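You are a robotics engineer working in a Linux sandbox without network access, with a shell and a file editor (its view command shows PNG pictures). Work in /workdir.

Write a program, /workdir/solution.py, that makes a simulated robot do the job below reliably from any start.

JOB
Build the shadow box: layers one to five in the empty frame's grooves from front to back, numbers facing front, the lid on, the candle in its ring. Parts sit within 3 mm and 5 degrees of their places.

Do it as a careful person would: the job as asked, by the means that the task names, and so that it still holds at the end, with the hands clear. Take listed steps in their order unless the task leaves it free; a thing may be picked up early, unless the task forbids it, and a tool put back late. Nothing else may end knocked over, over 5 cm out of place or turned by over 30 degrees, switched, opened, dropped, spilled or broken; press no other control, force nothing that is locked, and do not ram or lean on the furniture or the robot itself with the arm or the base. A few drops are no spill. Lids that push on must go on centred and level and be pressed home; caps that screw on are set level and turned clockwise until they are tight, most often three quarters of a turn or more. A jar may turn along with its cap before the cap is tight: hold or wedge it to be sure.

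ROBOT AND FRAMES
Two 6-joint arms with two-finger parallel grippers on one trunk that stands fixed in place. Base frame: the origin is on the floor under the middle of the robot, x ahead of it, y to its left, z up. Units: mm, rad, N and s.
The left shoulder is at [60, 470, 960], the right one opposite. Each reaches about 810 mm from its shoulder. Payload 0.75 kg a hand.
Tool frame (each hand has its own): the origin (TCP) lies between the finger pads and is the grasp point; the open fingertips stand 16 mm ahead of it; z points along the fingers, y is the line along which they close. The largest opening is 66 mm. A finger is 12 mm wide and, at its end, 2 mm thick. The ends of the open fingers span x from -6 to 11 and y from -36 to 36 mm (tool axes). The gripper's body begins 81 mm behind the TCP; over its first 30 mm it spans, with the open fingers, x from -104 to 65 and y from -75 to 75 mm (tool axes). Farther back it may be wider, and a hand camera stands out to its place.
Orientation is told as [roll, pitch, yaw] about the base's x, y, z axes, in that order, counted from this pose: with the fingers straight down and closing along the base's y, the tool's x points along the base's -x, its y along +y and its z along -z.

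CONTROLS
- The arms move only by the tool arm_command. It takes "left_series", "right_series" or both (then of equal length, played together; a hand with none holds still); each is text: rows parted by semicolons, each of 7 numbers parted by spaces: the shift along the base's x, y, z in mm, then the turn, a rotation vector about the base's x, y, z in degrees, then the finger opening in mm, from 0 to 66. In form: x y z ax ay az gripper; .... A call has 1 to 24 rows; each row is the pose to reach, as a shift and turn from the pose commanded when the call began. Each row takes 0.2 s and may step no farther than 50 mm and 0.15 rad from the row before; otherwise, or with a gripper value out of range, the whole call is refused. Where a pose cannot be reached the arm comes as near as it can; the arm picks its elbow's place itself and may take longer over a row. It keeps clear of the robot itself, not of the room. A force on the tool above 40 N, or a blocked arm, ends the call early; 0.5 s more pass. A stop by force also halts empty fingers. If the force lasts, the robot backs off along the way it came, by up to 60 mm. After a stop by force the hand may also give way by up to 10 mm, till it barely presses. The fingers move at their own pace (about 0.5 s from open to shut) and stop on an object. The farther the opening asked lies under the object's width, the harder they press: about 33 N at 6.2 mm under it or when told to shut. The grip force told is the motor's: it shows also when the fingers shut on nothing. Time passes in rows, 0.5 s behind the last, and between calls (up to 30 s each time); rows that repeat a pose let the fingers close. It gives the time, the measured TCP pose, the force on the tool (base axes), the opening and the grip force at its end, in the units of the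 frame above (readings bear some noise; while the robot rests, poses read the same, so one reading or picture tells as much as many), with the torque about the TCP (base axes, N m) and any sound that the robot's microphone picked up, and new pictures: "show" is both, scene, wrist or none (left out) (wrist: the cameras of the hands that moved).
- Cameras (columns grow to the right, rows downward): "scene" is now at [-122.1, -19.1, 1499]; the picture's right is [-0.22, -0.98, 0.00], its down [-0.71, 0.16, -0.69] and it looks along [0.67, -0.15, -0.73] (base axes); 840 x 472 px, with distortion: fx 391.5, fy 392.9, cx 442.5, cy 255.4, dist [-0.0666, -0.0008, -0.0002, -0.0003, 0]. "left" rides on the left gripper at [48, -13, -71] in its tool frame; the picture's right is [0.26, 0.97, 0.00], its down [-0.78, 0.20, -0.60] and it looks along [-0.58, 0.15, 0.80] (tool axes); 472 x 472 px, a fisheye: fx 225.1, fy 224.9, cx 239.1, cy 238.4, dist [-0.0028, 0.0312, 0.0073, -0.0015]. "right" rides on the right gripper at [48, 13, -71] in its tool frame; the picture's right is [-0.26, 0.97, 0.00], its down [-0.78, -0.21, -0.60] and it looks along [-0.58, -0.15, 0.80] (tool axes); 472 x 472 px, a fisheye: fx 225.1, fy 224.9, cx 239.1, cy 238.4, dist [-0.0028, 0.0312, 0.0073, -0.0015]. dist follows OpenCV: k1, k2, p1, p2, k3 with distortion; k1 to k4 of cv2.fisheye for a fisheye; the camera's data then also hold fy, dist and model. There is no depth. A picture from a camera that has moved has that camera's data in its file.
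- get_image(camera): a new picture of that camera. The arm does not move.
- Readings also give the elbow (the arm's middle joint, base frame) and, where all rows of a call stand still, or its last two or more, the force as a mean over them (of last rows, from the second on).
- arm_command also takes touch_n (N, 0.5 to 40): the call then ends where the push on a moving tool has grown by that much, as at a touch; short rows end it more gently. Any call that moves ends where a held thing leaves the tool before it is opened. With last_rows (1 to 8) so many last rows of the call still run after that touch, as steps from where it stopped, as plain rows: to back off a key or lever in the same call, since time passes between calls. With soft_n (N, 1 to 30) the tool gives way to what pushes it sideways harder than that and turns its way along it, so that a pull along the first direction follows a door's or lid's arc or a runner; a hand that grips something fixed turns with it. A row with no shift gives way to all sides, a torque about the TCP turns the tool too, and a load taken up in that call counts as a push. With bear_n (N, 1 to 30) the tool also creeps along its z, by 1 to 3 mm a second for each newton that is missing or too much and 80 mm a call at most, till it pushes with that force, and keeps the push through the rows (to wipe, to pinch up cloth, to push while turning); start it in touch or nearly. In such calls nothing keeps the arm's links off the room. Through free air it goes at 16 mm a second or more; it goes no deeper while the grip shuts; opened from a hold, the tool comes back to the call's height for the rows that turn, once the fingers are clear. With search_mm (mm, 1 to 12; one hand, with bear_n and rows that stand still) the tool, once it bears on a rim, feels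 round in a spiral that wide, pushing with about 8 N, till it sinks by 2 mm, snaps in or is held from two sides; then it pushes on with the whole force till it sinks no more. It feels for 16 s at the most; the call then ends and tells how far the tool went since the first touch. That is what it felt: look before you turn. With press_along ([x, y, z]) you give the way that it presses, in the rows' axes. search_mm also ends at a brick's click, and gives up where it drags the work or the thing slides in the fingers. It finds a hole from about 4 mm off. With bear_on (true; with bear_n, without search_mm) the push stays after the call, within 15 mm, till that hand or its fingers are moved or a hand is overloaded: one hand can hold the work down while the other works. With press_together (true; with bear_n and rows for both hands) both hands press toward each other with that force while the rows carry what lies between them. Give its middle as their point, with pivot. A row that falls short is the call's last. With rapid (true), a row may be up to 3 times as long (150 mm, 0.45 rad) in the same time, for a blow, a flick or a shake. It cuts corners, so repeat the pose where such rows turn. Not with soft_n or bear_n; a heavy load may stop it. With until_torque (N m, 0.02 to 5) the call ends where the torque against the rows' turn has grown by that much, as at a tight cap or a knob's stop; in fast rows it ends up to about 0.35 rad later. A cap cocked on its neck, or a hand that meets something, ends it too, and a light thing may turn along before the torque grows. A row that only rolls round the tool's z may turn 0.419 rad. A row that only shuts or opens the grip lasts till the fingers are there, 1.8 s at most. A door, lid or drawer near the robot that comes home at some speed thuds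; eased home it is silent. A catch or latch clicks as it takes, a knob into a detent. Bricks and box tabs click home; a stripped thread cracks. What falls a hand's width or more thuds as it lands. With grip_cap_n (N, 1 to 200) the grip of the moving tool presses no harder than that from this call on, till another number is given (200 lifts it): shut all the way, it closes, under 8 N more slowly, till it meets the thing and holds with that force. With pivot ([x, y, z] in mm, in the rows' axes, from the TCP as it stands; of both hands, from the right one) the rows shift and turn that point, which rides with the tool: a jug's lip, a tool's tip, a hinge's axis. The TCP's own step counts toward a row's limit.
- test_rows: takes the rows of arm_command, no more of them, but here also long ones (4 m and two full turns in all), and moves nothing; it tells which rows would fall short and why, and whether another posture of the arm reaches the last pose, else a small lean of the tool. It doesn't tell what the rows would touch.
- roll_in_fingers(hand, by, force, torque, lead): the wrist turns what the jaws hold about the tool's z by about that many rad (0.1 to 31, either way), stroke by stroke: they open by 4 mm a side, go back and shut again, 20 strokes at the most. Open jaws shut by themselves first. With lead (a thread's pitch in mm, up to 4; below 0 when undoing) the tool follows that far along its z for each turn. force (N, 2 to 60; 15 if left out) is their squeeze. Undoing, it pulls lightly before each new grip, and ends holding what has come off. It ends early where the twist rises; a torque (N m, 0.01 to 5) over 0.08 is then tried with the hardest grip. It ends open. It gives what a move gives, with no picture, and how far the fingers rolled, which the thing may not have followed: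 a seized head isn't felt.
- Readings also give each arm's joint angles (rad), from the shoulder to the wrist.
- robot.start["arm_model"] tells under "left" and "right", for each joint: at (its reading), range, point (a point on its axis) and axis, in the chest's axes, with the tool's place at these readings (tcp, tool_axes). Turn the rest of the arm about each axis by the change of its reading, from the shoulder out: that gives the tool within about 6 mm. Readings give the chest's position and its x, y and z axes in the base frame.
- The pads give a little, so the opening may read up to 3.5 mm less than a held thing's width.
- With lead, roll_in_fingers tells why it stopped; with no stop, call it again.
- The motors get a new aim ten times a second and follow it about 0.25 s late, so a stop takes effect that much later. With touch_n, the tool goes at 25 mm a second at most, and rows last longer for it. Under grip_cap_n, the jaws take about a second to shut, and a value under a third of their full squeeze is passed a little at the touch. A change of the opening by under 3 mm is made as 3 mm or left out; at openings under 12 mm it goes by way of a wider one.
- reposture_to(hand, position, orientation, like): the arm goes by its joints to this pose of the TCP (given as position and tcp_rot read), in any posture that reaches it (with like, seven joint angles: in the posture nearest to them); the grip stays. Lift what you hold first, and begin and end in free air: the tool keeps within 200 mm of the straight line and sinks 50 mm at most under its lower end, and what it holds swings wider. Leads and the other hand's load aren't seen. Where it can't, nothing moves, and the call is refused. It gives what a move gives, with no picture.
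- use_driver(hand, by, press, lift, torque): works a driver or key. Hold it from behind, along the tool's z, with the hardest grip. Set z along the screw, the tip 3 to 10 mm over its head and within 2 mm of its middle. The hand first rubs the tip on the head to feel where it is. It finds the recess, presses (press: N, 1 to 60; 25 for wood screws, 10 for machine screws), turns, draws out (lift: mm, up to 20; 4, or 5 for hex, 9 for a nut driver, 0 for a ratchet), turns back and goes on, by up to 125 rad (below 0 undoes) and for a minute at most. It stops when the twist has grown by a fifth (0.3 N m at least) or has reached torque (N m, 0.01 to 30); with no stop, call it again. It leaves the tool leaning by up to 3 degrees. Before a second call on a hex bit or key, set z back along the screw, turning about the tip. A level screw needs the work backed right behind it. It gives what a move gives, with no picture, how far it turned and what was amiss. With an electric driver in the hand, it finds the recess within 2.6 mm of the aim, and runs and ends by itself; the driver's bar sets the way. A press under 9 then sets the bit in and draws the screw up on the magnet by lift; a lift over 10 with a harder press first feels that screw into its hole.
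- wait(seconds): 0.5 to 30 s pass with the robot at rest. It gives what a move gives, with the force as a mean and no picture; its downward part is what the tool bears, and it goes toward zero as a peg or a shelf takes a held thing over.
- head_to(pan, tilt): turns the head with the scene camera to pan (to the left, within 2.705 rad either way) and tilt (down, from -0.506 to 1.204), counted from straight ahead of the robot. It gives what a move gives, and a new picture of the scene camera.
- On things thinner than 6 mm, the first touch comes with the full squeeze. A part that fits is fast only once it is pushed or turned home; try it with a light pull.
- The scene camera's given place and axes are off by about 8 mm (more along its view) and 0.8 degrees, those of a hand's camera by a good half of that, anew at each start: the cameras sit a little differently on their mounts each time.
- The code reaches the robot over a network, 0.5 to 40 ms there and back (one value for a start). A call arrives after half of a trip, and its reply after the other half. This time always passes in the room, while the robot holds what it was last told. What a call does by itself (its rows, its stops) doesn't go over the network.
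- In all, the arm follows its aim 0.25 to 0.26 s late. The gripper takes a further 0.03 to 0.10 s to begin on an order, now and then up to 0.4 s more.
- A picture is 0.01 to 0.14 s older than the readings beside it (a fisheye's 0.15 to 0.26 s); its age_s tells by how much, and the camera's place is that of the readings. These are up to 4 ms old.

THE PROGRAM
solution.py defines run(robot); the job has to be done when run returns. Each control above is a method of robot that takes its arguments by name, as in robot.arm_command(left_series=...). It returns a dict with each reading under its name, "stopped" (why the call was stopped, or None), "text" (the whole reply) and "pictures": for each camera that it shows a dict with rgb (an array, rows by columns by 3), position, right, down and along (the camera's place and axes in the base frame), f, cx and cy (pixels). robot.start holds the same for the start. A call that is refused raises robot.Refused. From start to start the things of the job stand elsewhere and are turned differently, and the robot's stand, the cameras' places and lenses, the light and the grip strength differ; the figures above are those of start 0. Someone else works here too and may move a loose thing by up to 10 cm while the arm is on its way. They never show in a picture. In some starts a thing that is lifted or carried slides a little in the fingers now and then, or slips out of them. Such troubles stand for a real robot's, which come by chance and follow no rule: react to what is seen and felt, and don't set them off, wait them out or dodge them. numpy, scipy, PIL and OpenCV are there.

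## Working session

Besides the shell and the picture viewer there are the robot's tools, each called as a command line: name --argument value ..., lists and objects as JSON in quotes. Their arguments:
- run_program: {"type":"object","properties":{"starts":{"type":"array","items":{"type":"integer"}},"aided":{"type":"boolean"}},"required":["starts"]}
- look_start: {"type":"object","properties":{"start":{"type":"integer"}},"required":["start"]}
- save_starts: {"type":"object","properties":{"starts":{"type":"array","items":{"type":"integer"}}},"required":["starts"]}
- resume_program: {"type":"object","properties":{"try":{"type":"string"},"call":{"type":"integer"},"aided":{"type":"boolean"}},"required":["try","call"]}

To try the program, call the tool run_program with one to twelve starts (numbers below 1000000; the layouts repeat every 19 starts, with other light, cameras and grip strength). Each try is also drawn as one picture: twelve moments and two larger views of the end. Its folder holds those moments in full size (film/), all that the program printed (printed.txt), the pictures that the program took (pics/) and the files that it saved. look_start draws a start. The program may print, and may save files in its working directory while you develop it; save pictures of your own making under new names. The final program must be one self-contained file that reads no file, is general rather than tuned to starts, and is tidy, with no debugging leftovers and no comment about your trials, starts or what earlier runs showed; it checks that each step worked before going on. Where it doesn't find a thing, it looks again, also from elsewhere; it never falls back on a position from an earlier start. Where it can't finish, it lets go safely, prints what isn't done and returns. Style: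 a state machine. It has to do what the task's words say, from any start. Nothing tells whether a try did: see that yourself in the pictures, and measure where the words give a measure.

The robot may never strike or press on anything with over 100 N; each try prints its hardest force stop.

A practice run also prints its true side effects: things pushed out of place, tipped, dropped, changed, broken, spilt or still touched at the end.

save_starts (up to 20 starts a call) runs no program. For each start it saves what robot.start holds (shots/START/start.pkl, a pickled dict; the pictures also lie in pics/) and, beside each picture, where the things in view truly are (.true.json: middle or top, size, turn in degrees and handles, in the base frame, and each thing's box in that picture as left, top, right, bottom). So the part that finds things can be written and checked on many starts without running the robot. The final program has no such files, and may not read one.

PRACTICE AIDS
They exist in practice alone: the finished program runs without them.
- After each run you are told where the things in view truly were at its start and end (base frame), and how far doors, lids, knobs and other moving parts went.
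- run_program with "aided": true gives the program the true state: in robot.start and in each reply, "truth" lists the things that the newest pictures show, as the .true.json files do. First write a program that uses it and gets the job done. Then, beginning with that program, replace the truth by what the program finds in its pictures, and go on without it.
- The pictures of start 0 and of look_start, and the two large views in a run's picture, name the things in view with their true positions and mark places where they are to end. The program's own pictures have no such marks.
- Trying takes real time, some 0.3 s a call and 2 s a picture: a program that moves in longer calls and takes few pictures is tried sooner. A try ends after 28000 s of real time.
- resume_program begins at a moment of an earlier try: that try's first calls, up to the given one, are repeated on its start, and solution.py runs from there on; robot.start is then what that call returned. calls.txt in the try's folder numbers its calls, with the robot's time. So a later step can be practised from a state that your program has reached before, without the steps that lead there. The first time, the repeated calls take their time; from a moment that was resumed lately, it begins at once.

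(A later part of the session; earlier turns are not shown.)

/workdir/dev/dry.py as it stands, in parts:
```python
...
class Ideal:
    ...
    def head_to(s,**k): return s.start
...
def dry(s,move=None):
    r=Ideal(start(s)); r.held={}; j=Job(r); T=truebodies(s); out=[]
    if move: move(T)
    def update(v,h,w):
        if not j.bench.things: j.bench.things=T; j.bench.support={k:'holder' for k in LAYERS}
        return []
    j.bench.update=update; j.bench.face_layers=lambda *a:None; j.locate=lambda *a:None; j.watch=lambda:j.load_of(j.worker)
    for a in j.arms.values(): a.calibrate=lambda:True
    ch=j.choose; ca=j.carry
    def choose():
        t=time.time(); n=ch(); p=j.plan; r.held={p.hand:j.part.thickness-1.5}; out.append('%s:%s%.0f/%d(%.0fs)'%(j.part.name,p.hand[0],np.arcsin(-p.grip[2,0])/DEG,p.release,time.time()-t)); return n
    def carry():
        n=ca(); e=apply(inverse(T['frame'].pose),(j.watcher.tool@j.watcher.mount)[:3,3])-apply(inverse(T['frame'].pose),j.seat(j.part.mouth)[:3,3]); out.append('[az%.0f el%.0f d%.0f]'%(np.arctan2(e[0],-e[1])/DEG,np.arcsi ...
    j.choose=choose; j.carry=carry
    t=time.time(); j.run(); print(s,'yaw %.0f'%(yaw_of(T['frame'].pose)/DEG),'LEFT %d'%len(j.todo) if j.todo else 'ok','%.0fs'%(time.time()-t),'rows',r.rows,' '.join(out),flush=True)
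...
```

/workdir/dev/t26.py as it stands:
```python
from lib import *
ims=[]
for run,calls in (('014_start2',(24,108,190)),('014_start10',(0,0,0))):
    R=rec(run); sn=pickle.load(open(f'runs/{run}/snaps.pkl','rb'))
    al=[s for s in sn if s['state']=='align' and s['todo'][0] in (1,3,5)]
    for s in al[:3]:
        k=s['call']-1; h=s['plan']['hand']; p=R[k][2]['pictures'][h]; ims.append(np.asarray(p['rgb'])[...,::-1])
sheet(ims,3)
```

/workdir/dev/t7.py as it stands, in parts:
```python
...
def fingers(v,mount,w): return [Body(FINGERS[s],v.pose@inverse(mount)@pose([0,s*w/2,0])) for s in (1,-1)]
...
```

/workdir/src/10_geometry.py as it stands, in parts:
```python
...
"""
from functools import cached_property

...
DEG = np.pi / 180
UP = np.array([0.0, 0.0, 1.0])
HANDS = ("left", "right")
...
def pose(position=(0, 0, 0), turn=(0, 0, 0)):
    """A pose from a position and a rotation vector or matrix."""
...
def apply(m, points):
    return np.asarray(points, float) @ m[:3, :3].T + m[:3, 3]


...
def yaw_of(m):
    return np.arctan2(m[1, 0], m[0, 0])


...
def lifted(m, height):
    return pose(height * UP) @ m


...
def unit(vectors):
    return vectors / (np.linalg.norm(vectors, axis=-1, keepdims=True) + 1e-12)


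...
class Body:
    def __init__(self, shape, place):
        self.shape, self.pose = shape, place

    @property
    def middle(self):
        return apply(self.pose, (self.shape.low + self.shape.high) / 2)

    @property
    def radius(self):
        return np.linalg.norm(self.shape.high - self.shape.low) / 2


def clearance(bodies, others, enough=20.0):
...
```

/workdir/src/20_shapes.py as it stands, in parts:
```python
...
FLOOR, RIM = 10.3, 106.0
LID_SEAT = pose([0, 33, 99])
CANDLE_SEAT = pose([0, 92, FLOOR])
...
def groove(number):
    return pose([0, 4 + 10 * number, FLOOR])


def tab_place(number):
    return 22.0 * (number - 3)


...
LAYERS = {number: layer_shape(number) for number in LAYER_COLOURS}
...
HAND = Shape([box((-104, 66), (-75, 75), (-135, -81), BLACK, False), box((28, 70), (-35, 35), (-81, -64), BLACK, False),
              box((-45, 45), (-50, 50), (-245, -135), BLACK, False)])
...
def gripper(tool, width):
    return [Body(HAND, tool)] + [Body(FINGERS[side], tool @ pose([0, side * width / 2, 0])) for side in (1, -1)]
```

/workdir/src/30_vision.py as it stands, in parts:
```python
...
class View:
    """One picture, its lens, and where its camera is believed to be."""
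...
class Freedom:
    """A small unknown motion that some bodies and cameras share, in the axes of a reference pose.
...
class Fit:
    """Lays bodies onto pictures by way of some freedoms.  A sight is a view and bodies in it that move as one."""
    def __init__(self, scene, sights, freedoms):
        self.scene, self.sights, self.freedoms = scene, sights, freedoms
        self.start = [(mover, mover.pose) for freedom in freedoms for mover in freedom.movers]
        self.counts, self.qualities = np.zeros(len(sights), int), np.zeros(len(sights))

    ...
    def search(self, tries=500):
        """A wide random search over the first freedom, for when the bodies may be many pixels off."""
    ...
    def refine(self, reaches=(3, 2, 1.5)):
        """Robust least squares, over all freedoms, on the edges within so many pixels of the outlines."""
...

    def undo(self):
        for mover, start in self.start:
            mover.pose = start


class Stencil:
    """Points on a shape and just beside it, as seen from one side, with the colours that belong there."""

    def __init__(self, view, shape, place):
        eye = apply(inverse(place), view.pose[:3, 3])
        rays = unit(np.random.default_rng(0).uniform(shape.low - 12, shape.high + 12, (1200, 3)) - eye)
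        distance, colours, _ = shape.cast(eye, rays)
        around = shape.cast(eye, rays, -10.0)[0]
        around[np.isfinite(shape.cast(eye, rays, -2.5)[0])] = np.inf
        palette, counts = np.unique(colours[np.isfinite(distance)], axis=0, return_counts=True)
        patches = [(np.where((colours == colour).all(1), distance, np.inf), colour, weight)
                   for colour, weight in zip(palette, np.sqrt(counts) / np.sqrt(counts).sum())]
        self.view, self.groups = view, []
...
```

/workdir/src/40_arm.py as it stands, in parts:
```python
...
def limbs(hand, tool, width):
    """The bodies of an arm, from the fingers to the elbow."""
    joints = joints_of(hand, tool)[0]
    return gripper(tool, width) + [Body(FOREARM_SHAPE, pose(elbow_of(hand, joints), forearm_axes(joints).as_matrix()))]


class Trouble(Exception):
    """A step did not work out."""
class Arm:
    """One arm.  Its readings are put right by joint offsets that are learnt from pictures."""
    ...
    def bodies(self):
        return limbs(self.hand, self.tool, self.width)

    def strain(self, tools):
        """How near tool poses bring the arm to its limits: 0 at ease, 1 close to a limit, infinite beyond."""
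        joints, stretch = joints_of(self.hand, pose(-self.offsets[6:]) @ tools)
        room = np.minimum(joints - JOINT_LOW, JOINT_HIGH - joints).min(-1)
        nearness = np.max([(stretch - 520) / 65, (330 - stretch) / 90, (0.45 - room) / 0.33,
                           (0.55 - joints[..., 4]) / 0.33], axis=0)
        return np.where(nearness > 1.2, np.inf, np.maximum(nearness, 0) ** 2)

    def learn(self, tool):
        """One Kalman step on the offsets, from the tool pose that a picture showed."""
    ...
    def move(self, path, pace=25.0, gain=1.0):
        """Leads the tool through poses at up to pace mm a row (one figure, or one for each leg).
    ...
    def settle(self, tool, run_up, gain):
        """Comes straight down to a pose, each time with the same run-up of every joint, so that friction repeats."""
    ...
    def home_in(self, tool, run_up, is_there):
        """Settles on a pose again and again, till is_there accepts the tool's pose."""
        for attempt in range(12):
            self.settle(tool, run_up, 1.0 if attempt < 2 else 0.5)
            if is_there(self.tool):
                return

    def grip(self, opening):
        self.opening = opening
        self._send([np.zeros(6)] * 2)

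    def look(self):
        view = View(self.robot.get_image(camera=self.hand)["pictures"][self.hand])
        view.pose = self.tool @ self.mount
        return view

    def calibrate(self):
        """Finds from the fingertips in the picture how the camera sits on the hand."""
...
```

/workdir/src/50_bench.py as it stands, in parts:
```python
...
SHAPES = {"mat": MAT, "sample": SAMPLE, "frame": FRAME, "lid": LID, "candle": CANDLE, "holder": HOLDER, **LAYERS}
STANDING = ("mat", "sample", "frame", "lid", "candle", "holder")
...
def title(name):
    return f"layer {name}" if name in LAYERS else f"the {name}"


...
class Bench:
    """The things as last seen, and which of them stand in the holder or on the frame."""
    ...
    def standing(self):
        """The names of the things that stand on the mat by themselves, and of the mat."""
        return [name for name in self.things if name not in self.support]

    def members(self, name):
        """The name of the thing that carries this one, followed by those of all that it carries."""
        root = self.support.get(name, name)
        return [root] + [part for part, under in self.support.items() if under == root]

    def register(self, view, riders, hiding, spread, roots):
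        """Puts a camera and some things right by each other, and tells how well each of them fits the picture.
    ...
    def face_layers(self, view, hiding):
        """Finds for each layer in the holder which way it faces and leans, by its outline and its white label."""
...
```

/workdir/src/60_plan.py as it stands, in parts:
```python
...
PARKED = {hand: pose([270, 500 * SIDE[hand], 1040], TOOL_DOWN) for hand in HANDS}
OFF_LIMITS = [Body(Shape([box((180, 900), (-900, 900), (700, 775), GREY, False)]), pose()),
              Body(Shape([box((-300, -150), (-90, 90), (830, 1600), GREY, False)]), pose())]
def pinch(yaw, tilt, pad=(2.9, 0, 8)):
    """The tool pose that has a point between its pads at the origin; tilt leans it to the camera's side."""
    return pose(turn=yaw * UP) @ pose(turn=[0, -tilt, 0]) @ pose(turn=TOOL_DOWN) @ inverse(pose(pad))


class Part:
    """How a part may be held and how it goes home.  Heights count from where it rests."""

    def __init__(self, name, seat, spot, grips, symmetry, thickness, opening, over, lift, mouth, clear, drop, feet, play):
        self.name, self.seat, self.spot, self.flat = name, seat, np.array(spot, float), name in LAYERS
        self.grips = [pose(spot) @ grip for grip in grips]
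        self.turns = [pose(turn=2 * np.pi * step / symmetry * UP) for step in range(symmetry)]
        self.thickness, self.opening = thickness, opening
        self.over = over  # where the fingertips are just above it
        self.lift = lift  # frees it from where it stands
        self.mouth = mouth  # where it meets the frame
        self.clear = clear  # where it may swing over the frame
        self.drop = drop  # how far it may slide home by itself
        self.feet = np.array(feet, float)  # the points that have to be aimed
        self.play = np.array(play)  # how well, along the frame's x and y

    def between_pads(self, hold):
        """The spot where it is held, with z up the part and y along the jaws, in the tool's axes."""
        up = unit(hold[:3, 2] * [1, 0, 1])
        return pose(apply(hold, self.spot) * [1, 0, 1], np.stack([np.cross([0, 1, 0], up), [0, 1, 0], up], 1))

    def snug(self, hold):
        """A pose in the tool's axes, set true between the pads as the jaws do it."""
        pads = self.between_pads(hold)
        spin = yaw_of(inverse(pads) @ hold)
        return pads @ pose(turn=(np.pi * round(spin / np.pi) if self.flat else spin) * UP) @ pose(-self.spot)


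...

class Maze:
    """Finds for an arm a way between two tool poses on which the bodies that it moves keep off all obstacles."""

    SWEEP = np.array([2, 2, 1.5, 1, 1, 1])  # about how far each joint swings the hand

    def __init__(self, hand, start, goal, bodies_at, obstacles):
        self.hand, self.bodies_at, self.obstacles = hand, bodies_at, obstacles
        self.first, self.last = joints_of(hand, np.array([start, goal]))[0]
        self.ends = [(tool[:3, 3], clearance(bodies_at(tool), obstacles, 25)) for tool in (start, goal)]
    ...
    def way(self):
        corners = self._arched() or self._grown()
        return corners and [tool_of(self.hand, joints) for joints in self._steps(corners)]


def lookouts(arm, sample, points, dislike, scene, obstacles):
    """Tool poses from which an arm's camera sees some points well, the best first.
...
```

View /workdir/v/a.png

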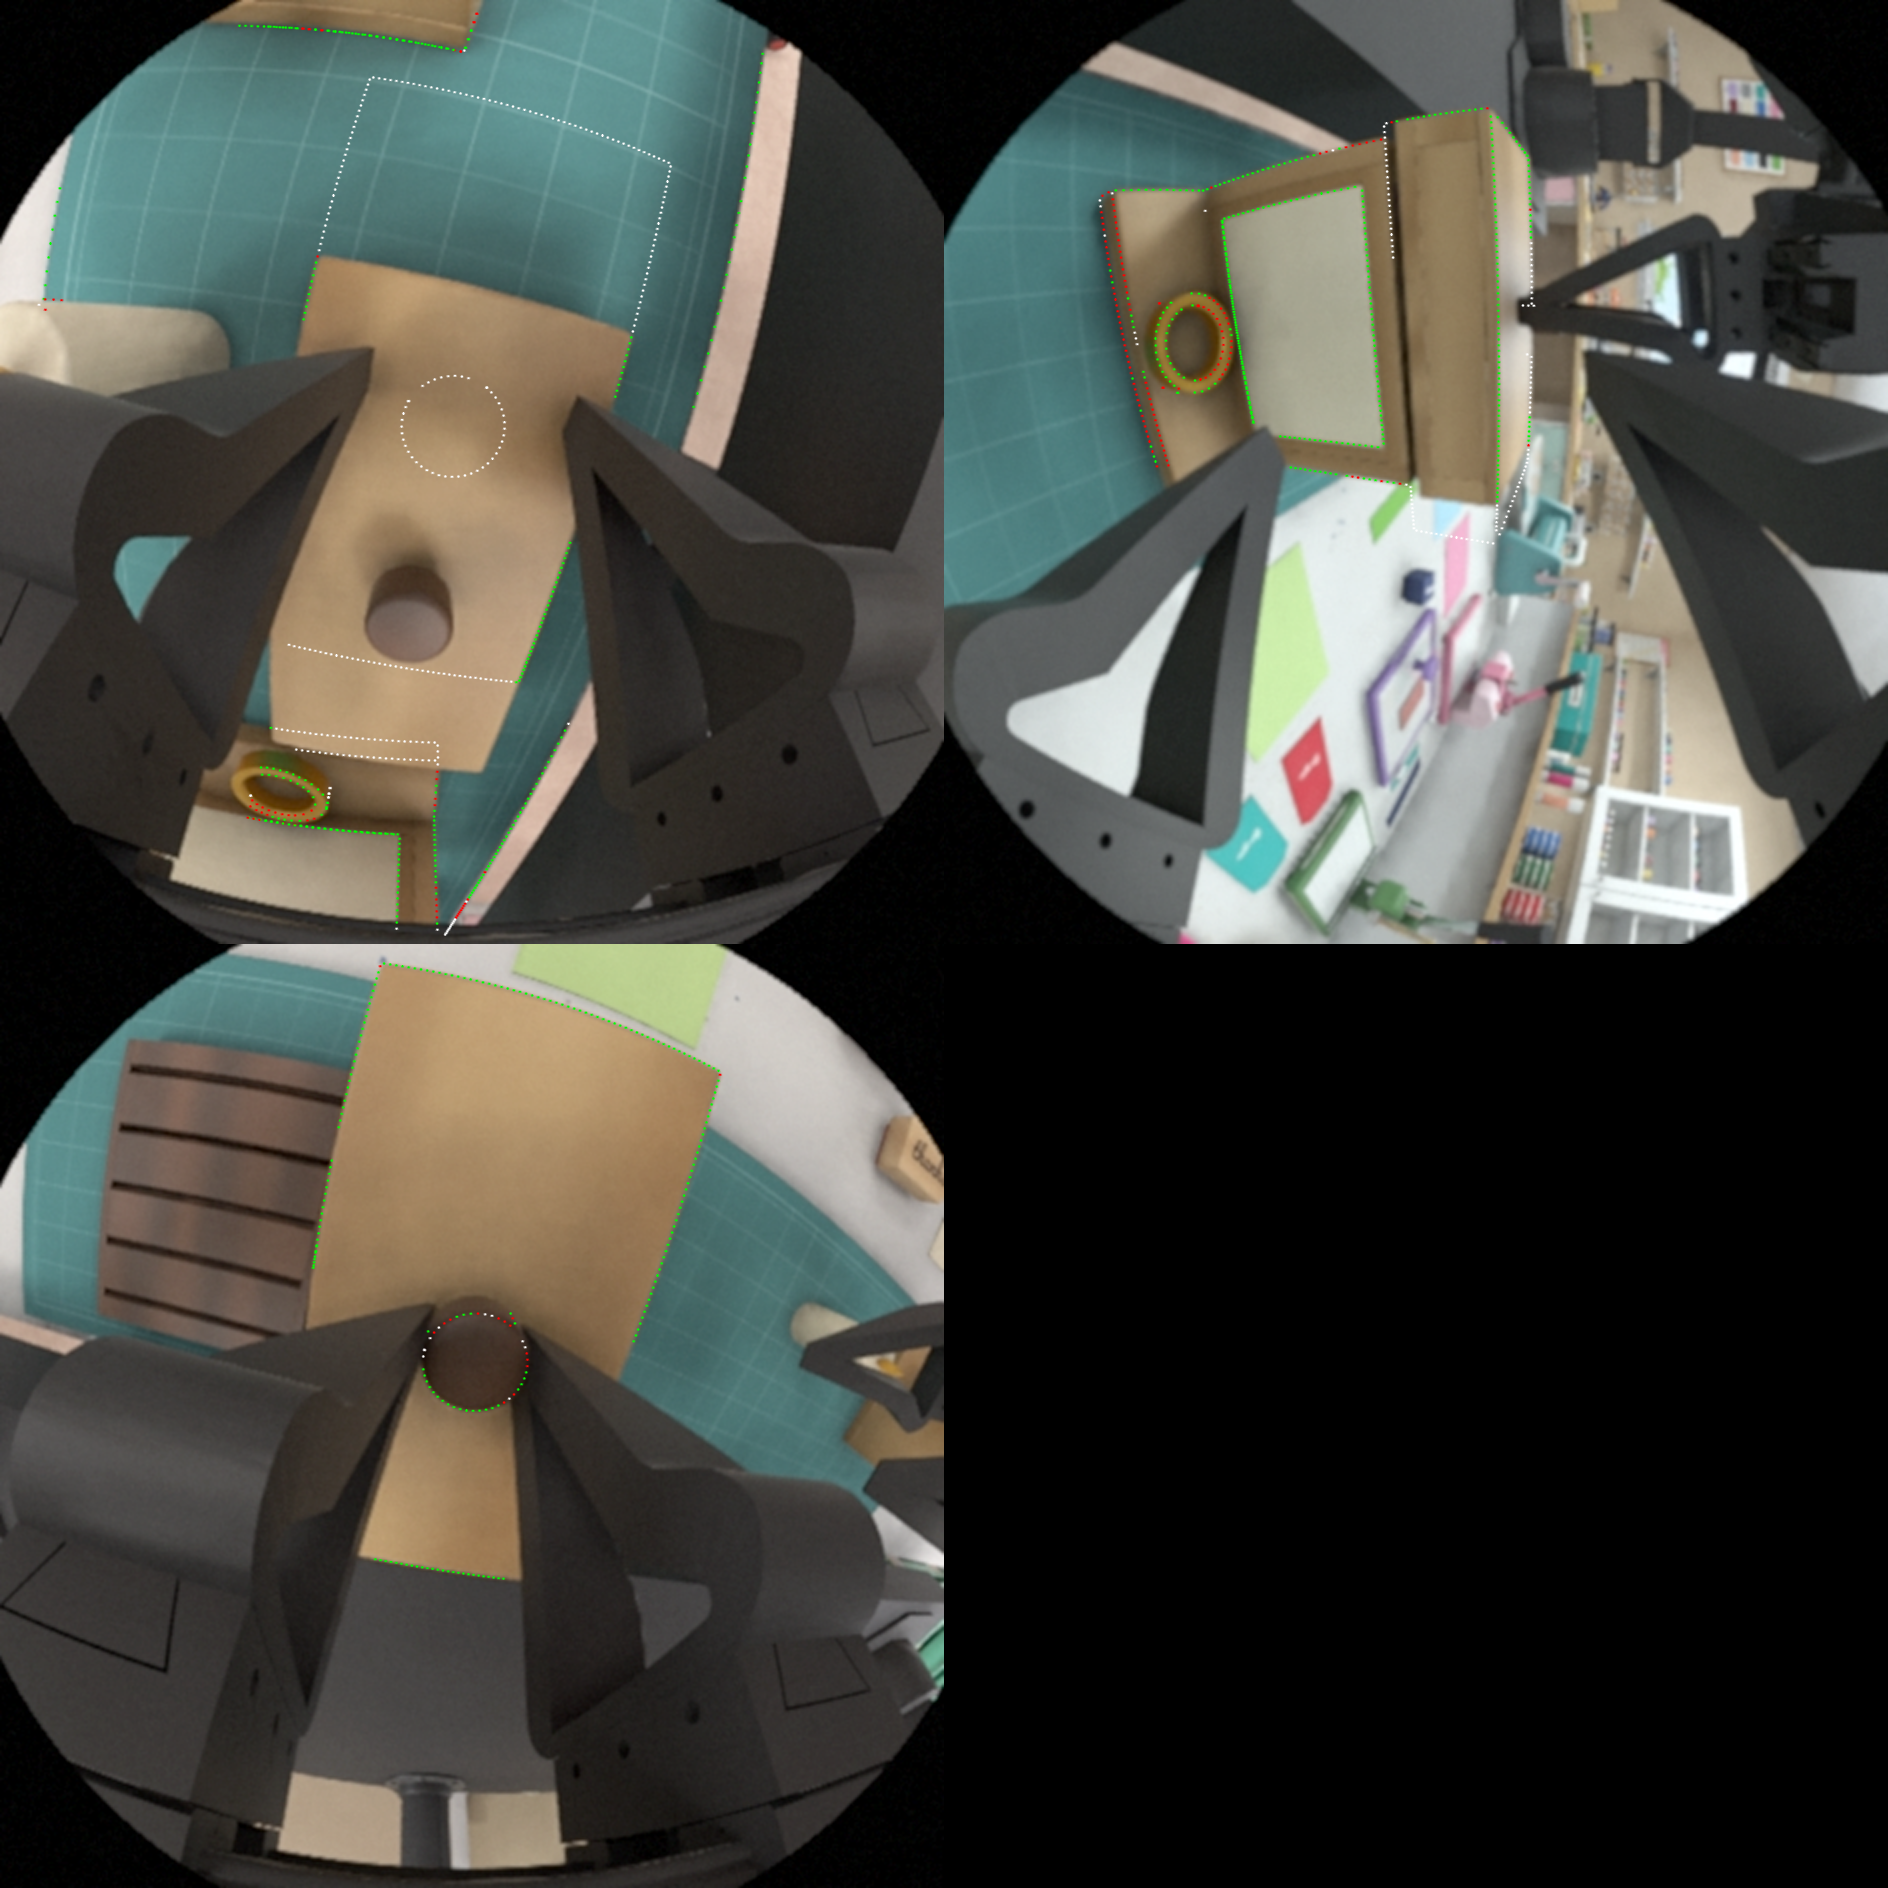

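```bash
cd /workdir; python dev/t26.py && python - <<'EOF'
import cv2
im=cv2.imread('/workdir/v/a.png'); print(im.shape)
EOF
```

```text
(944, 1416, 3)
```

View /workdir/v/a.png

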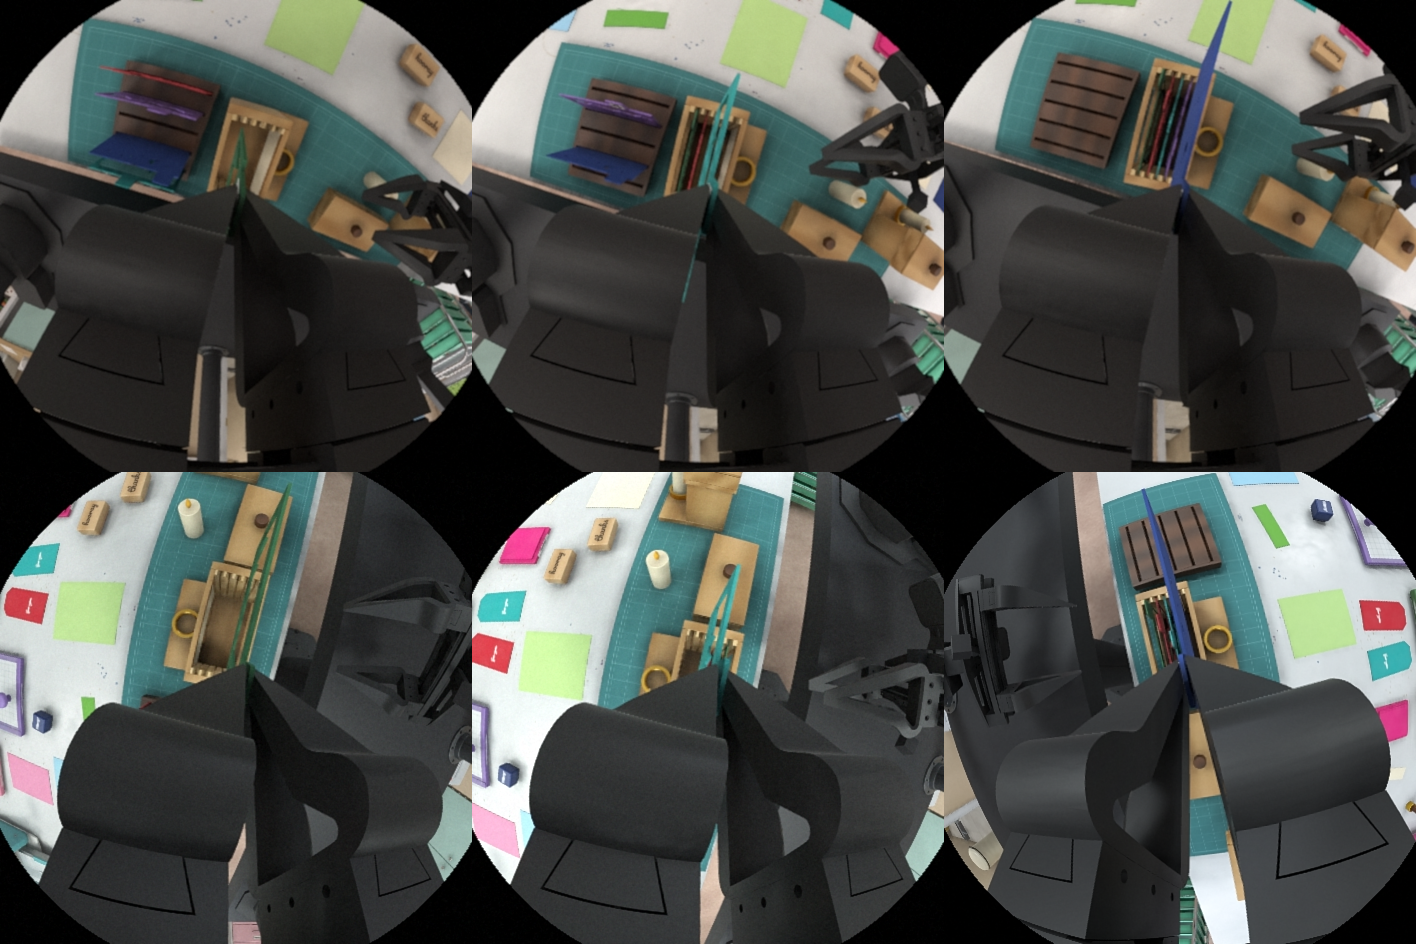

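```bash
cd /workdir && cp -r src src_014 && python - <<'EOF'
import re
p='src/60_plan.py'; s=open(p).read()
a=s.index('class Part:'); b=s.index('class Maze:')
new='''@dataclass(eq=False)
class Part:
    """How a part may be held and how it goes home.  Heights count from where it rests."""

    name: object
    seat: np.ndarray  # its place, in the frame's axes
    spot: tuple  # where it is gripped
    pinches: list  # the tool poses that may grip it, counted from the spot
    symmetry: int  # how many turns about its upright look alike
    thickness: float  # at the spot
    opening: float  # of the fingers that reach for it
    over: float  # the height where the fingertips are just above it
    lift: float  # the height that frees it from where it stands
    mouth: float  # the height where it meets the frame
    clear: float  # the height where it may swing over the frame
    drop: int  # how far it may slide home by itself
    firmness: float  # how much harder it is pressed at each new try, N
    feet: list  # the points on it that have to be aimed
    play: tuple  # how well, along the frame's x and y
    marks: list  # the points on the frame that have to be seen meanwhile
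    dislike: object  # a cost for each direction to watch from, in the frame's axes

    @property
    def flat(self):
        return self.name in LAYERS

    @property
    def turns(self):
        return [pose(turn=2 * np.pi * step / self.symmetry * UP) for step in range(self.symmetry)]

    def between_pads(self, hold):
        """The spot where it is held, with z up the part and y along the jaws, in the tool's axes."""
        up = unit(hold[:3, 2] * [1, 0, 1])
        return pose(apply(hold, self.spot) * [1, 0, 1], np.stack([np.cross([0, 1, 0], up), [0, 1, 0], up], 1))

    def snug(self, hold):
        """A pose in the tool's axes, set true between the pads as the jaws do it."""
        pads = self.between_pads(hold)
        spin = yaw_of(inverse(pads) @ hold)
        return pads @ pose(turn=(np.pi * round(spin / np.pi) if self.flat else spin) * UP) @ inverse(pose(self.spot))


RIM_CORNERS = [(x, y, RIM) for x in (-70, 70) for y in (0, 66)]
PARTS = [
    Part(number, groove(number), spot=(tab_place(number), 0, 103),
         pinches=[pinch(yaw, tilt) for yaw in (0, 180) for tilt in range(-45, 61, 5)],
         symmetry=1, thickness=2, opening=15, over=28, lift=125, mouth=RIM - FLOOR, clear=120, drop=26, firmness=0,
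         feet=[(-59, 0, 0), (59, 0, 0)], play=(0.4, 1.2), marks=RIM_CORNERS,
         dislike=lambda away: 4 * away[:, 0] ** 2 + 1.5 * away[:, 2] ** 2)
    for number in LAYERS
] + [
    Part("lid", LID_SEAT, spot=(0, 0, 45),
         pinches=[pinch(yaw, tilt) for yaw in range(0, 180, 15) for tilt in range(-30, 41, 10)],
         symmetry=2, thickness=19, opening=44, over=26, lift=60, mouth=7, clear=36, drop=0, firmness=4,
         feet=[(x, y, 0) for x in (-74, 74) for y in (-37, 37)], play=(0.7, 0.7), marks=RIM_CORNERS,
         dislike=lambda away: 3 * (np.abs(away[:, 0]) - np.abs(away[:, 1])) ** 2 + 8 * (away[:, 2] - 0.53) ** 2),
    Part("candle", CANDLE_SEAT, spot=(0, 0, 58),
         pinches=[pinch(0, tilt, (x, 0, 3)) for tilt in range(-65, 66, 5) for x in (-1, 3)],
         symmetry=24, thickness=30, opening=56, over=30, lift=100, mouth=11, clear=125, drop=4, firmness=2,
         feet=[(0, 0, 0)], play=(0.7, 0.7), marks=[(x, 92 + y, 21) for x in (-16, 16) for y in (-16, 16)],
         dislike=lambda away: 3 * np.minimum(away[:, 1], 0) ** 2 + 1.5 * away[:, 2] ** 2),
]


@dataclass(eq=False)
class Plan:
    """Which hand takes a part, how, and where it sets it down."""

    hand: str
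    grip: np.ndarray  # the tool's pose in the part's axes
    turn: np.ndarray  # the like-looking turn of the part that the grip counts from
    base: str  # the thing on which the part is set down
    seat: np.ndarray  # the place, in that thing's axes
    release: float  # the height over it at which the fingers open


def crowding(gap):
    return np.inf if gap < 1.5 else (max(0.0, 9 - gap) / 7.5) ** 2


def plan_for(part, place, base, seat, bench, arms):
    """The plan from a place to a seat that strains an arm least and keeps the hand farthest from all else, or None."""
    body, goal, turns = Body(SHAPES[part.name], place), bench.things[base].pose @ seat, part.turns
    others = bench.bodies(but=[bench.things[part.name]])

    def effort(hand, tool, heights):
        return arms[hand].strain(np.array([lifted(tool, height) for height in heights])).max()

    def room(hand, tool, opening, swing_height):
        gap = min(clearance(limbs(hand, lifted(tool, height), opening), others, 9) for height in (0, 20))
        return gap if gap < 1.5 else min(gap, clearance(limbs(hand, lifted(tool, swing_height), opening), others, 19) - 10)

    def taking(hand, grip, turn):
        tool = place @ turn @ grip
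        cost = effort(hand, tool, (0, part.lift))
        if cost < np.inf:
            cost += crowding(min(room(hand, tool, part.opening, part.over + 22), clearance([Body(HAND, tool)], [body], 9)))
        return cost

    def setting(hand, grip, turn, release):
        tool = lifted(goal @ turn @ grip, release)
        cost = effort(hand, tool, (0, part.clear + 20 - release)) + (release / 20) ** 2
        if cost < np.inf:
            cost += crowding(room(hand, tool, part.thickness + 10, part.clear + 15 - release))
        return cost

    best, best_cost = None, np.inf
    releases = range(0, part.drop + 1, 4) if base == "frame" else [0]
    for grip in sorted((pose(part.spot) @ one for one in part.pinches), key=lambda grip: grip[2, 2]):
        for hand in HANDS:
            cost = 1.5 * (1 + grip[2, 2]) / (1 - np.cos(45 * DEG))
            if cost >= best_cost:
                continue
            taken, first = min((taking(hand, grip, turn), index) for index, turn in enumerate(turns))
            if cost + taken >= best_cost:
                continue
            placed, last, release = min((setting(hand, grip, turn, release), index, release)
                                        for index, turn in enumerate(turns) for release in releases)
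            if cost + taken + placed < best_cost:
                best, best_cost = Plan(hand, grip, turns[first], base, seat @ turns[last], release), cost + taken + placed
    return best


def relay_for(part, bench, arms):
    """A plan that sets a part on a free spot of the mat from where it can be brought home, or None."""
    body, mat = bench.things[part.name], bench.things["mat"]
    halfway = (body.middle + apply(bench.things["frame"].pose, part.seat[:3, 3])) / 2
    spots = [pose([x, y, 0]) for x in range(-320, 321, 40) for y in range(-80, 81, 40)]
    spots = [spot for spot in sorted(spots, key=lambda spot: np.linalg.norm((mat.pose @ spot)[:3, 3] - halfway))
             if clearance([Body(body.shape, mat.pose @ spot)], bench.bodies(but=[body, mat]), 35) >= 35]
    for spot in spots[:12]:
        if plan_for(part, mat.pose @ spot, "frame", part.seat, bench, arms):
            plan = plan_for(part, body.pose, "mat", spot, bench, arms)
            if plan:
                return plan
    return None


'''
s=s[:a]+new+s[b:]
s=s.replace('''    """The tool pose that has a point between its pads at the origin; tilt leans it to the camera's side."""
    return pose(turn=yaw * UP) @ pose(turn=[0, -tilt, 0])''','''    """The tool pose that has a point between its pads at the origin; tilt leans it to the camera's side (degrees)."""
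    return pose(turn=yaw * DEG * UP) @ pose(turn=[0, -tilt * DEG, 0])''')
open(p,'w').write(s)
p='src/10_geometry.py'; s=open(p).read()
s=s.replace('from functools import','from dataclasses import dataclass\nfrom functools import'); open(p,'w').write(s)
p='src/40_arm.py'; s=open(p).read()
s=s.replace('''            self.settle(tool, run_up, 1.0 if attempt < 2 else 0.5)
''','''            self.settle(tool, run_up, 1.0 if attempt < 2 else 0.5)
            if self.push > 8:
                raise Trouble(f"the {self.hand} hand has met something")
''')
open(p,'w').write(s)
EOF
cat > src/70_job.py <<'EOF'


# ---------------------------------------------------------------- the job

FIRST_LOOK, LATER_LOOK = np.array([0.035] * 3 + [11.0] * 3), np.array([0.014] * 3 + [4.0] * 3)
HEAD_POSES = ((0.0, 0.95), (0.35, 1.05), (-0.35, 0.85))
TROUBLES_PER_PART = 8
# Where a part is aimed at each try, along the frame's x and y, counted in its play.
DITHER = ((0, 0), (0, 0), (1.5, 1), (-1.5, -1), (1.5, -1), (-1.5, 1))


class Job:
    """The state machine.  Each state is a method that returns the next one."""

    def __init__(self, robot):
        self.robot, self.bench = robot, Bench()
        self.arms = {hand: Arm(robot, hand) for hand in HANDS}
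        self.calibrated, self.looked, self.numbers_read = set(), set(), False
        self.todo, self.troubles, self.tries = list(PARTS), 0, 0
        self.plan = self.hold = self.taken_from = None

    def run(self):
        state = self.begin
        while state:
            try:
                state = state()
            except (Trouble, self.robot.Refused) as trouble:
                print(f"Trouble with {title(self.part.name)}: {trouble}")
                self.troubles += 1
                state = self.back_off if self.troubles <= TROUBLES_PER_PART else self.give_up

    # ---- shorthands

    @property
    def part(self):
        return self.todo[0]

    @property
    def body(self):
        return self.bench.things[self.part.name]

    @property
    def worker(self):
        return self.arms[self.plan.hand]

    @property
    def watcher(self):
        return self.other(self.worker)

    def other(self, arm):
        return next(one for one in self.arms.values() if one is not arm)

    def seat(self, height=0.0):
        """Where the part is aimed, at a height over its place."""
        dither = pose([*np.multiply(DITHER[self.tries], self.part.play), height])
        return self.bench.things[self.plan.base].pose @ dither @ self.plan.seat

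    def miss(self, height):
        """How far the held part's feet are from where they are aimed at a height, in the axes of its base."""
        offsets = apply(self.worker.tool @ self.hold, self.part.feet) - apply(self.seat(height), self.part.feet)
        return offsets @ self.bench.things[self.plan.base].pose[:3, :3]

    def height(self):
        return self.miss(0)[:, 2].mean()

    def lined_up(self, height, play):
        return np.all(np.abs(self.miss(height)) < (*play, 4.0))

    # ---- moving

    def load_of(self, arm):
        """The body that an arm holds, if any, at its present place."""
        if self.hold is None or arm is not self.worker:
            return []
        self.body.pose = arm.tool @ self.hold
        return [self.body]

    def travel(self, arm, *goals):
        """Takes an arm to the first of the goals that it has a free way to."""
        load = self.load_of(arm)
        obstacles = self.bench.bodies(but=load) + OFF_LIMITS + self.other(arm).bodies()

        def moved(tool):
            return limbs(arm.hand, tool, max(arm.width, arm.opening)) + [Body(one.shape, tool @ self.hold) for one in load]

        for goal in goals:
            path = Maze(arm.hand, arm.tool, goal, moved, obstacles).way()
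            if path:
                arm.move(path, 20 if load else 30)
                self.load_of(arm)
                return
        raise Trouble(f"the {arm.hand} arm has no free way")

    def park(self, arm):
        if np.linalg.norm(arm.tool[:3, 3] - PARKED[arm.hand][:3, 3]) > 60:
            self.travel(arm, PARKED[arm.hand])
        if not self.load_of(arm) and arm.opening < 66:
            arm.grip(66.0)

    def go_and_look(self, arm, points, dislike, hiding, busy=()):
        obstacles = self.bench.bodies() + OFF_LIMITS + self.other(arm).bodies() + list(busy)
        sample = View(self.robot.start["pictures"][arm.hand])
        self.travel(arm, *lookouts(arm, sample, points, dislike, hiding, obstacles)[:4])

    def lower(self, force):
        """Lowers the held part in short steps till it is deep enough to be let go, or is held up."""
        arm, heights = self.worker, [self.height()]
        arm.move([lifted(arm.tool, -9)], 4)
        while True:
            heights.append(self.height())
            stalled = len(heights) > 4 and heights[-5] - heights[-1] < 3.5
            if heights[-1] < self.plan.release + 1.5 or arm.push > force or stalled:
                return
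            arm.move([self.seat(max(heights[-1] - 9, self.plan.release - 3)) @ inverse(self.hold)], 5, 0.8)

    # ---- seeing

    def locate(self, arm, name):
        """Finds from a hand's camera where that hand truly is, and where a thing and its neighbours stand."""
        bench, view = self.bench, arm.look()
        root = bench.members(name)[0]
        near = [one for one in bench.standing()
                if one == "mat" or np.linalg.norm(bench.things[one].middle - bench.things[root].middle) < 260]
        for spread in (LATER_LOOK, FIRST_LOOK, 1.6 * FIRST_LOOK)[arm.hand not in self.looked:]:
            fit, qualities = bench.register(view, arm.bodies(), self.other(arm).bodies(), spread, near)
            if qualities.get(root, 0) > 0.5:
                arm.learn(view.pose @ inverse(arm.mount))
                self.looked.add(arm.hand)
                return view
            fit.undo()
        raise Trouble(f"{title(root)} is not where it was")

    def watch(self):
        """Finds from both hand cameras where the frame is, the held part over it, and the part in the fingers."""
        worker, watcher, part, body = self.worker, self.watcher, self.part, self.body
        body.pose = worker.tool @ part.snug(self.hold)
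        own, side, group = worker.look(), watcher.look(), self.bench.group("frame")
        holding, looking, frame = worker.bodies(), watcher.bodies(), group[:1]
        scene = self.bench.bodies() + holding + looking
        sights = [(side, frame), (own, frame), (side, [body])] + [(own, [body])] * (not part.flat)

        def attempt(widely):
            pushing = Freedom(group, pose(frame[0].middle), (0.0002, 0.0002, 0.02, 3.0, 3.0, 0.05))
            watching = Freedom([side] + looking, side.pose, LATER_LOOK / 4)
            carrying = Freedom([own, body] + holding, own.pose, LATER_LOOK)
            sliding = Freedom([body], worker.tool @ part.between_pads(self.hold),
                              (0.004, 0.05, 0.004 if part.flat else 0.03, 2.0, 0.3, 2.0))
            fit = Fit(scene, sights, [pushing, watching, sliding, carrying])
            if widely:
                Fit(scene, sights[:1], [pushing, watching]).search(200).refine((3,))
                Fit(scene, sights[3:] or sights[2:], [sliding]).search(200)
                Fit(scene, sights[1:3], [carrying]).search()
                Fit(scene, sights[2:], [sliding]).search(200)
            return fit.refine((3, 2, 1.5, 1.5))

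        fit = best_of(attempt, (False, True))
        if min(fit.quality_of([0, 1]), fit.quality_of(range(2, len(sights)))) < 0.45:
            raise Trouble("it or the frame is not where it should be")
        worker.learn(own.pose @ inverse(worker.mount))
        self.hold = inverse(worker.tool) @ body.pose

    # ---- states

    def begin(self):
        for arm in self.arms.values():
            self.park(arm)
            if arm.hand not in self.calibrated and arm.calibrate():
                self.calibrated.add(arm.hand)
        return self.survey

    def survey(self):
        missing = [name for name in STANDING if name not in self.bench.support]
        hiding = [body for arm in self.arms.values() for body in arm.bodies()]
        for pan, tilt in HEAD_POSES:
            missing = self.bench.update(View(self.robot.head_to(pan=pan, tilt=tilt)["pictures"]["scene"]), hiding, missing)
            if not missing:
                return self.carry if self.hold is not None else self.choose if self.numbers_read else self.read_numbers
        raise Trouble(f"{title(missing[0])} is not to be seen")

    def read_numbers(self):
        holder = self.bench.things["holder"].pose
        arm = self.arms["left" if holder[1, 3] > 0 else "right"]
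        points = np.array([apply(self.bench.things[number].pose, [tab_place(number), 0, 101]) for number in LAYERS])
        self.go_and_look(arm, points, lambda away: 4 * (away @ holder[:3, 0]) ** 2 + (away[:, 0] > 0), [])
        self.bench.face_layers(self.locate(arm, "holder"), arm.bodies())
        self.numbers_read = True
        return self.choose

    def choose(self):
        part = self.part
        self.plan = plan_for(part, self.body.pose, "frame", part.seat, self.bench, self.arms)
        if self.plan is None and not part.flat:
            self.plan = relay_for(part, self.bench, self.arms)
        if self.plan is None:
            raise Trouble("no grip reaches both places")
        self.body.pose = self.body.pose @ self.plan.turn
        self.park(self.watcher)
        return self.reach

    def reach(self):
        arm = self.worker
        self.travel(arm, lifted(self.body.pose @ self.plan.grip, 75))
        self.locate(arm, self.part.name)
        arm.opening = self.part.opening
        return self.grasp

    def grasp(self):
        arm, part = self.worker, self.part
        for height, play in ((part.over, (2.5, 2.5, 5.0)), (0, (1.5, 1.5, 2.0))):
            def is_there(tool, slack=1.0):
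                offset = tool - lifted(self.body.pose @ self.plan.grip, height)
                return np.all(np.abs(offset[:3, 3]) < slack * np.array(play))

            for _ in range(4):
                arm.home_in(lifted(self.body.pose @ self.plan.grip, height), part.over + 22 - height, is_there)
                self.locate(arm, part.name)
                if is_there(arm.tool, 1.4):
                    break
            else:
                raise Trouble("the hand does not get to it")
        arm.grip(0.0)
        self.hold, self.taken_from = part.snug(inverse(arm.tool) @ self.body.pose), arm.tool
        self.bench.support[part.name] = "hand"
        return self.lift

    def lift(self):
        arm = self.worker
        arm.move([lifted(arm.tool, 20), lifted(arm.tool, self.part.lift)], [7, 15])
        return self.carry

    def carry(self):
        self.tries = 0
        self.travel(self.worker, self.seat(self.part.clear + 20) @ inverse(self.hold))
        return self.post_watcher if self.plan.base == "frame" else self.set_aside

    def set_aside(self):
        self.worker.home_in(self.seat(15) @ inverse(self.hold), self.part.clear, lambda _: self.lined_up(15, (3, 3)))
        self.lower(5)
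        return self.release

    def post_watcher(self):
        part, frame, low = self.part, self.bench.things["frame"].pose, self.seat(self.part.mouth + 5)
        points = np.vstack([apply(low, part.feet), apply(low, (self.body.shape.low + self.body.shape.high) / 2),
                            apply(frame, part.marks)])
        hiding = limbs(self.plan.hand, low @ inverse(self.hold), part.thickness) + self.bench.bodies(but=[self.body])
        busy = [body for height in (self.plan.release, part.mouth, part.clear)
                for body in limbs(self.plan.hand, self.seat(height) @ inverse(self.hold), part.opening)]
        self.go_and_look(self.watcher, points, lambda away: part.dislike(away @ frame[:3, :3]), hiding, busy)
        self.locate(self.watcher, "frame")
        self.watch()
        return self.align

    def align(self):
        part, arm = self.part, self.worker
        hover = part.mouth + 5
        arm.home_in(self.seat(part.clear) @ inverse(self.hold), 20, lambda _: self.lined_up(part.clear, (2.5, 2.5)))
        for _ in range(6):
            self.watch()
            if self.lined_up(hover, np.multiply(part.play, 1.4)):
                return self.insert
            arm.home_in(self.seat(hover) @ inverse(self.hold), part.clear + 15 - hover,
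                        lambda _: self.lined_up(hover, part.play))
        raise Trouble("it cannot be lined up")

    def insert(self):
        part, arm = self.part, self.worker
        self.lower(7 + part.firmness * self.tries)
        if not part.flat:
            self.watch()
        if self.miss(0)[:, 2].max() < part.drop + 3.5:
            return self.release
        if self.tries + 1 == len(DITHER):
            raise Trouble("it does not go in")
        self.tries += 1
        arm.ease()
        arm.move([lifted(arm.tool, part.clear + 10 - self.height())], 10)
        return self.align

    def release(self):
        arm, self.tries = self.worker, 0
        arm.ease()
        arm.grip(self.part.thickness + 10.0)
        self.hold, self.body.pose = None, self.seat()
        self.bench.support[self.part.name] = self.plan.base
        arm.move([lifted(arm.tool, 70)], 10)
        return self.check

    def check(self):
        if self.plan.base == "frame":
            self.locate(self.watcher, "frame")
            self.locate(self.worker, "frame")
        self.park(self.watcher)
        self.park(self.worker)
        if self.plan.base == "frame":
            self.todo.pop(0)
            self.troubles = 0
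        else:
            del self.bench.support[self.part.name]
        return self.survey if self.todo else None

    def back_off(self):
        """Draws the hands straight up out of the work and parks them, to look at the bench anew."""
        for arm in self.arms.values():
            for _ in range(8):
                load = self.load_of(arm)
                if clearance(gripper(arm.tool, arm.width) + load, self.bench.bodies(but=load), 25) < 25:
                    arm.move([lifted(arm.tool, 25)], 10)
        for arm in sorted(self.arms.values(), key=lambda one: self.plan is not None and one is self.worker):
            self.park(arm)
        return self.begin

    def give_up(self):
        print("Not done:", ", ".join(title(part.name) for part in self.todo))


def run(robot):
    Job(robot).run()
EOF
python - <<'EOF'
p='src/30_vision.py'; s=open(p).read()
s=s.replace('''    @property
    def quality(self):
        """The share of the outlines' points that lie on an edge in the picture."""
        return self.qualities @ self.counts / max(self.counts.sum(), 1)
''','''    @property
    def quality(self):
        return self.quality_of(range(len(self.sights)))

    def quality_of(self, sights):
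        """The share of the outline points of some sights that lie on an edge in the picture."""
        return self.qualities[sights] @ self.counts[sights] / max(self.counts[sights].sum(), 1)
''')
s=s.replace('''    def undo(self):
        for mover, start in self.start:
            mover.pose = start
''','''    def undo(self):
        self.end = [(mover, mover.pose) for mover, _ in self.start]
        for mover, start in self.start:
            mover.pose = start
        return self

    def redo(self):
        for mover, end in self.end:
            mover.pose = end
        return self


def best_of(attempt, ways):
    """Tries a fit in several ways and keeps the best; a later way has to be clearly better than an earlier one."""
    fits = [attempt(way).undo() for way in ways]
    return fits[np.argmax([fit.quality - 0.02 * rank for rank, fit in enumerate(fits)])].redo()
''')
s=s.replace('''        self.start = [(mover, mover.pose) for freedom''','''        self.start = self.end = [(mover, mover.pose) for freedom''')
open(p,'w').write(s)
p='src/40_arm.py'; s=open(p).read()
s=s.replace('''    def grip(self, opening):''','''    def ease(self):
        """Takes back most of a downward push."""
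        if self.push > 5:
            self.move([lifted(self.tool, 1.5 * (self.push - 4))], 7)

    def grip(self, opening):''')
open(p,'w').write(s)
EOF
sed -i 's/def choose():/def choose():/; s/ch=j.choose; ca=j.carry/ch=j.choose; ca=j.post_watcher/; s/j.choose=choose; j.carry=carry/j.choose=choose; j.post_watcher=carry/' dev/dry.py
(OMP_NUM_THREADS=1 python dev/dry.py 0 1 2 3 4 5 6 7 8 > /tmp/d1.txt 2>&1 &  OMP_NUM_THREADS=1 python dev/dry.py 16 9 10 11 12 13 14 15 17 18 > /tmp/d2.txt 2>&1; wait); cat /tmp/d1.txt /tmp/d2.txt | sed 's/ 1:.* lid:/ lid:/'
```

```text
Still running in the background as job /tmp/bash_jobs.1000/c5d693a3a10f (pid 4816).
```

```bash
cd /workdir && cat /tmp/d1.txt /tmp/d2.txt | sed 's/ 1:.* lid:/ lid:/' | cut -c1-250
```

```text
16 yaw -90 ok 60s rows 2597 lid:r20/0(1s) [az-120 el33 d203] candle:r10/0(28s) candle:l45/0(14s) [az90 el56 d247]
9 yaw -90 ok 28s rows 2399 lid:l10/0(1s) [az140 el33 d243] candle:l15/0(7s) [az140 el33 d295]
10 yaw -89 ok 30s rows 2402 lid:r-0/0(0s) [az-131 el33 d243] candle:r10/0(13s) [az-131 el33 d295]
11 yaw -91 ok 26s rows 2073 lid:r-0/0(0s) [az-119 el33 d203] candle:r15/0(11s) [az-139 el33 d295]
12 yaw -89 ok 25s rows 2093 lid:r-0/0(0s) [az-131 el33 d243] candle:r15/0(10s) [az-131 el33 d295]
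13 yaw -89 ok 23s rows 2517 lid:r-0/0(0s) [az-41 el33 d243] candle:r10/0(11s) [az-111 el34 d245]
14 yaw 148 ok 17s rows 2193 lid:r20/0(1s) [az42 el33 d203] candle:r15/0(5s) [az112 el43 d296]
15 yaw 136 ok 20s rows 2478 lid:r20/0(1s) [az44 el33 d203] candle:r15/0(5s) [az134 el43 d296]
Trouble with the lid: the right arm has no free way
17 yaw 94 ok 24s rows 2615 lid:r10/0(1s) [az46 el33 d243] candle:r15/0(5s) [az96 el34 d245]
18 yaw -171 ok 19s rows 2633 lid:r-10/0(0s) [az-29 el33 d203] candle:r15/0(6s) [az81 el43 d296]
```

```bash
cd /workdir && kill -- -$(cat /tmp/bash_jobs.1000/c5d693a3a10f/pid); cat > /tmp/dbg.py <<'EOF'
import sys; sys.path.insert(0,'/workdir/dev')
import faulthandler; faulthandler.dump_traceback_later(100,exit=True)
import dry
dry.dry(0)
EOF
OMP_NUM_THREADS=1 python -u /tmp/dbg.py 2>&1 | tail -20
```

```text
Timeout (0:01:40)!
Thread 0x00007f4927aa0780 (most recent call first):
  File "/workdir/dev/../src/10_geometry.py", line 133 in gap
  File "/workdir/dev/../src/10_geometry.py", line 155 in clearance
  File "/workdir/dev/../src/60_plan.py", line 104 in <genexpr>
  File "/workdir/dev/../src/60_plan.py", line 104 in room
  File "/workdir/dev/../src/60_plan.py", line 118 in setting
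  File "/workdir/dev/../src/60_plan.py", line 131 in <genexpr>
  File "/workdir/dev/../src/60_plan.py", line 131 in plan_for
  File "/workdir/dev/../src/60_plan.py", line 146 in relay_for
  File "/workdir/dev/../src/70_job.py", line 193 in choose
  File "/workdir/dev/dry.py", line 27 in choose
  File "/workdir/dev/../src/70_job.py", line 26 in run
  File "/workdir/dev/dry.py", line 31 in dry
  File "/tmp/dbg.py", line 4 in <module>
```

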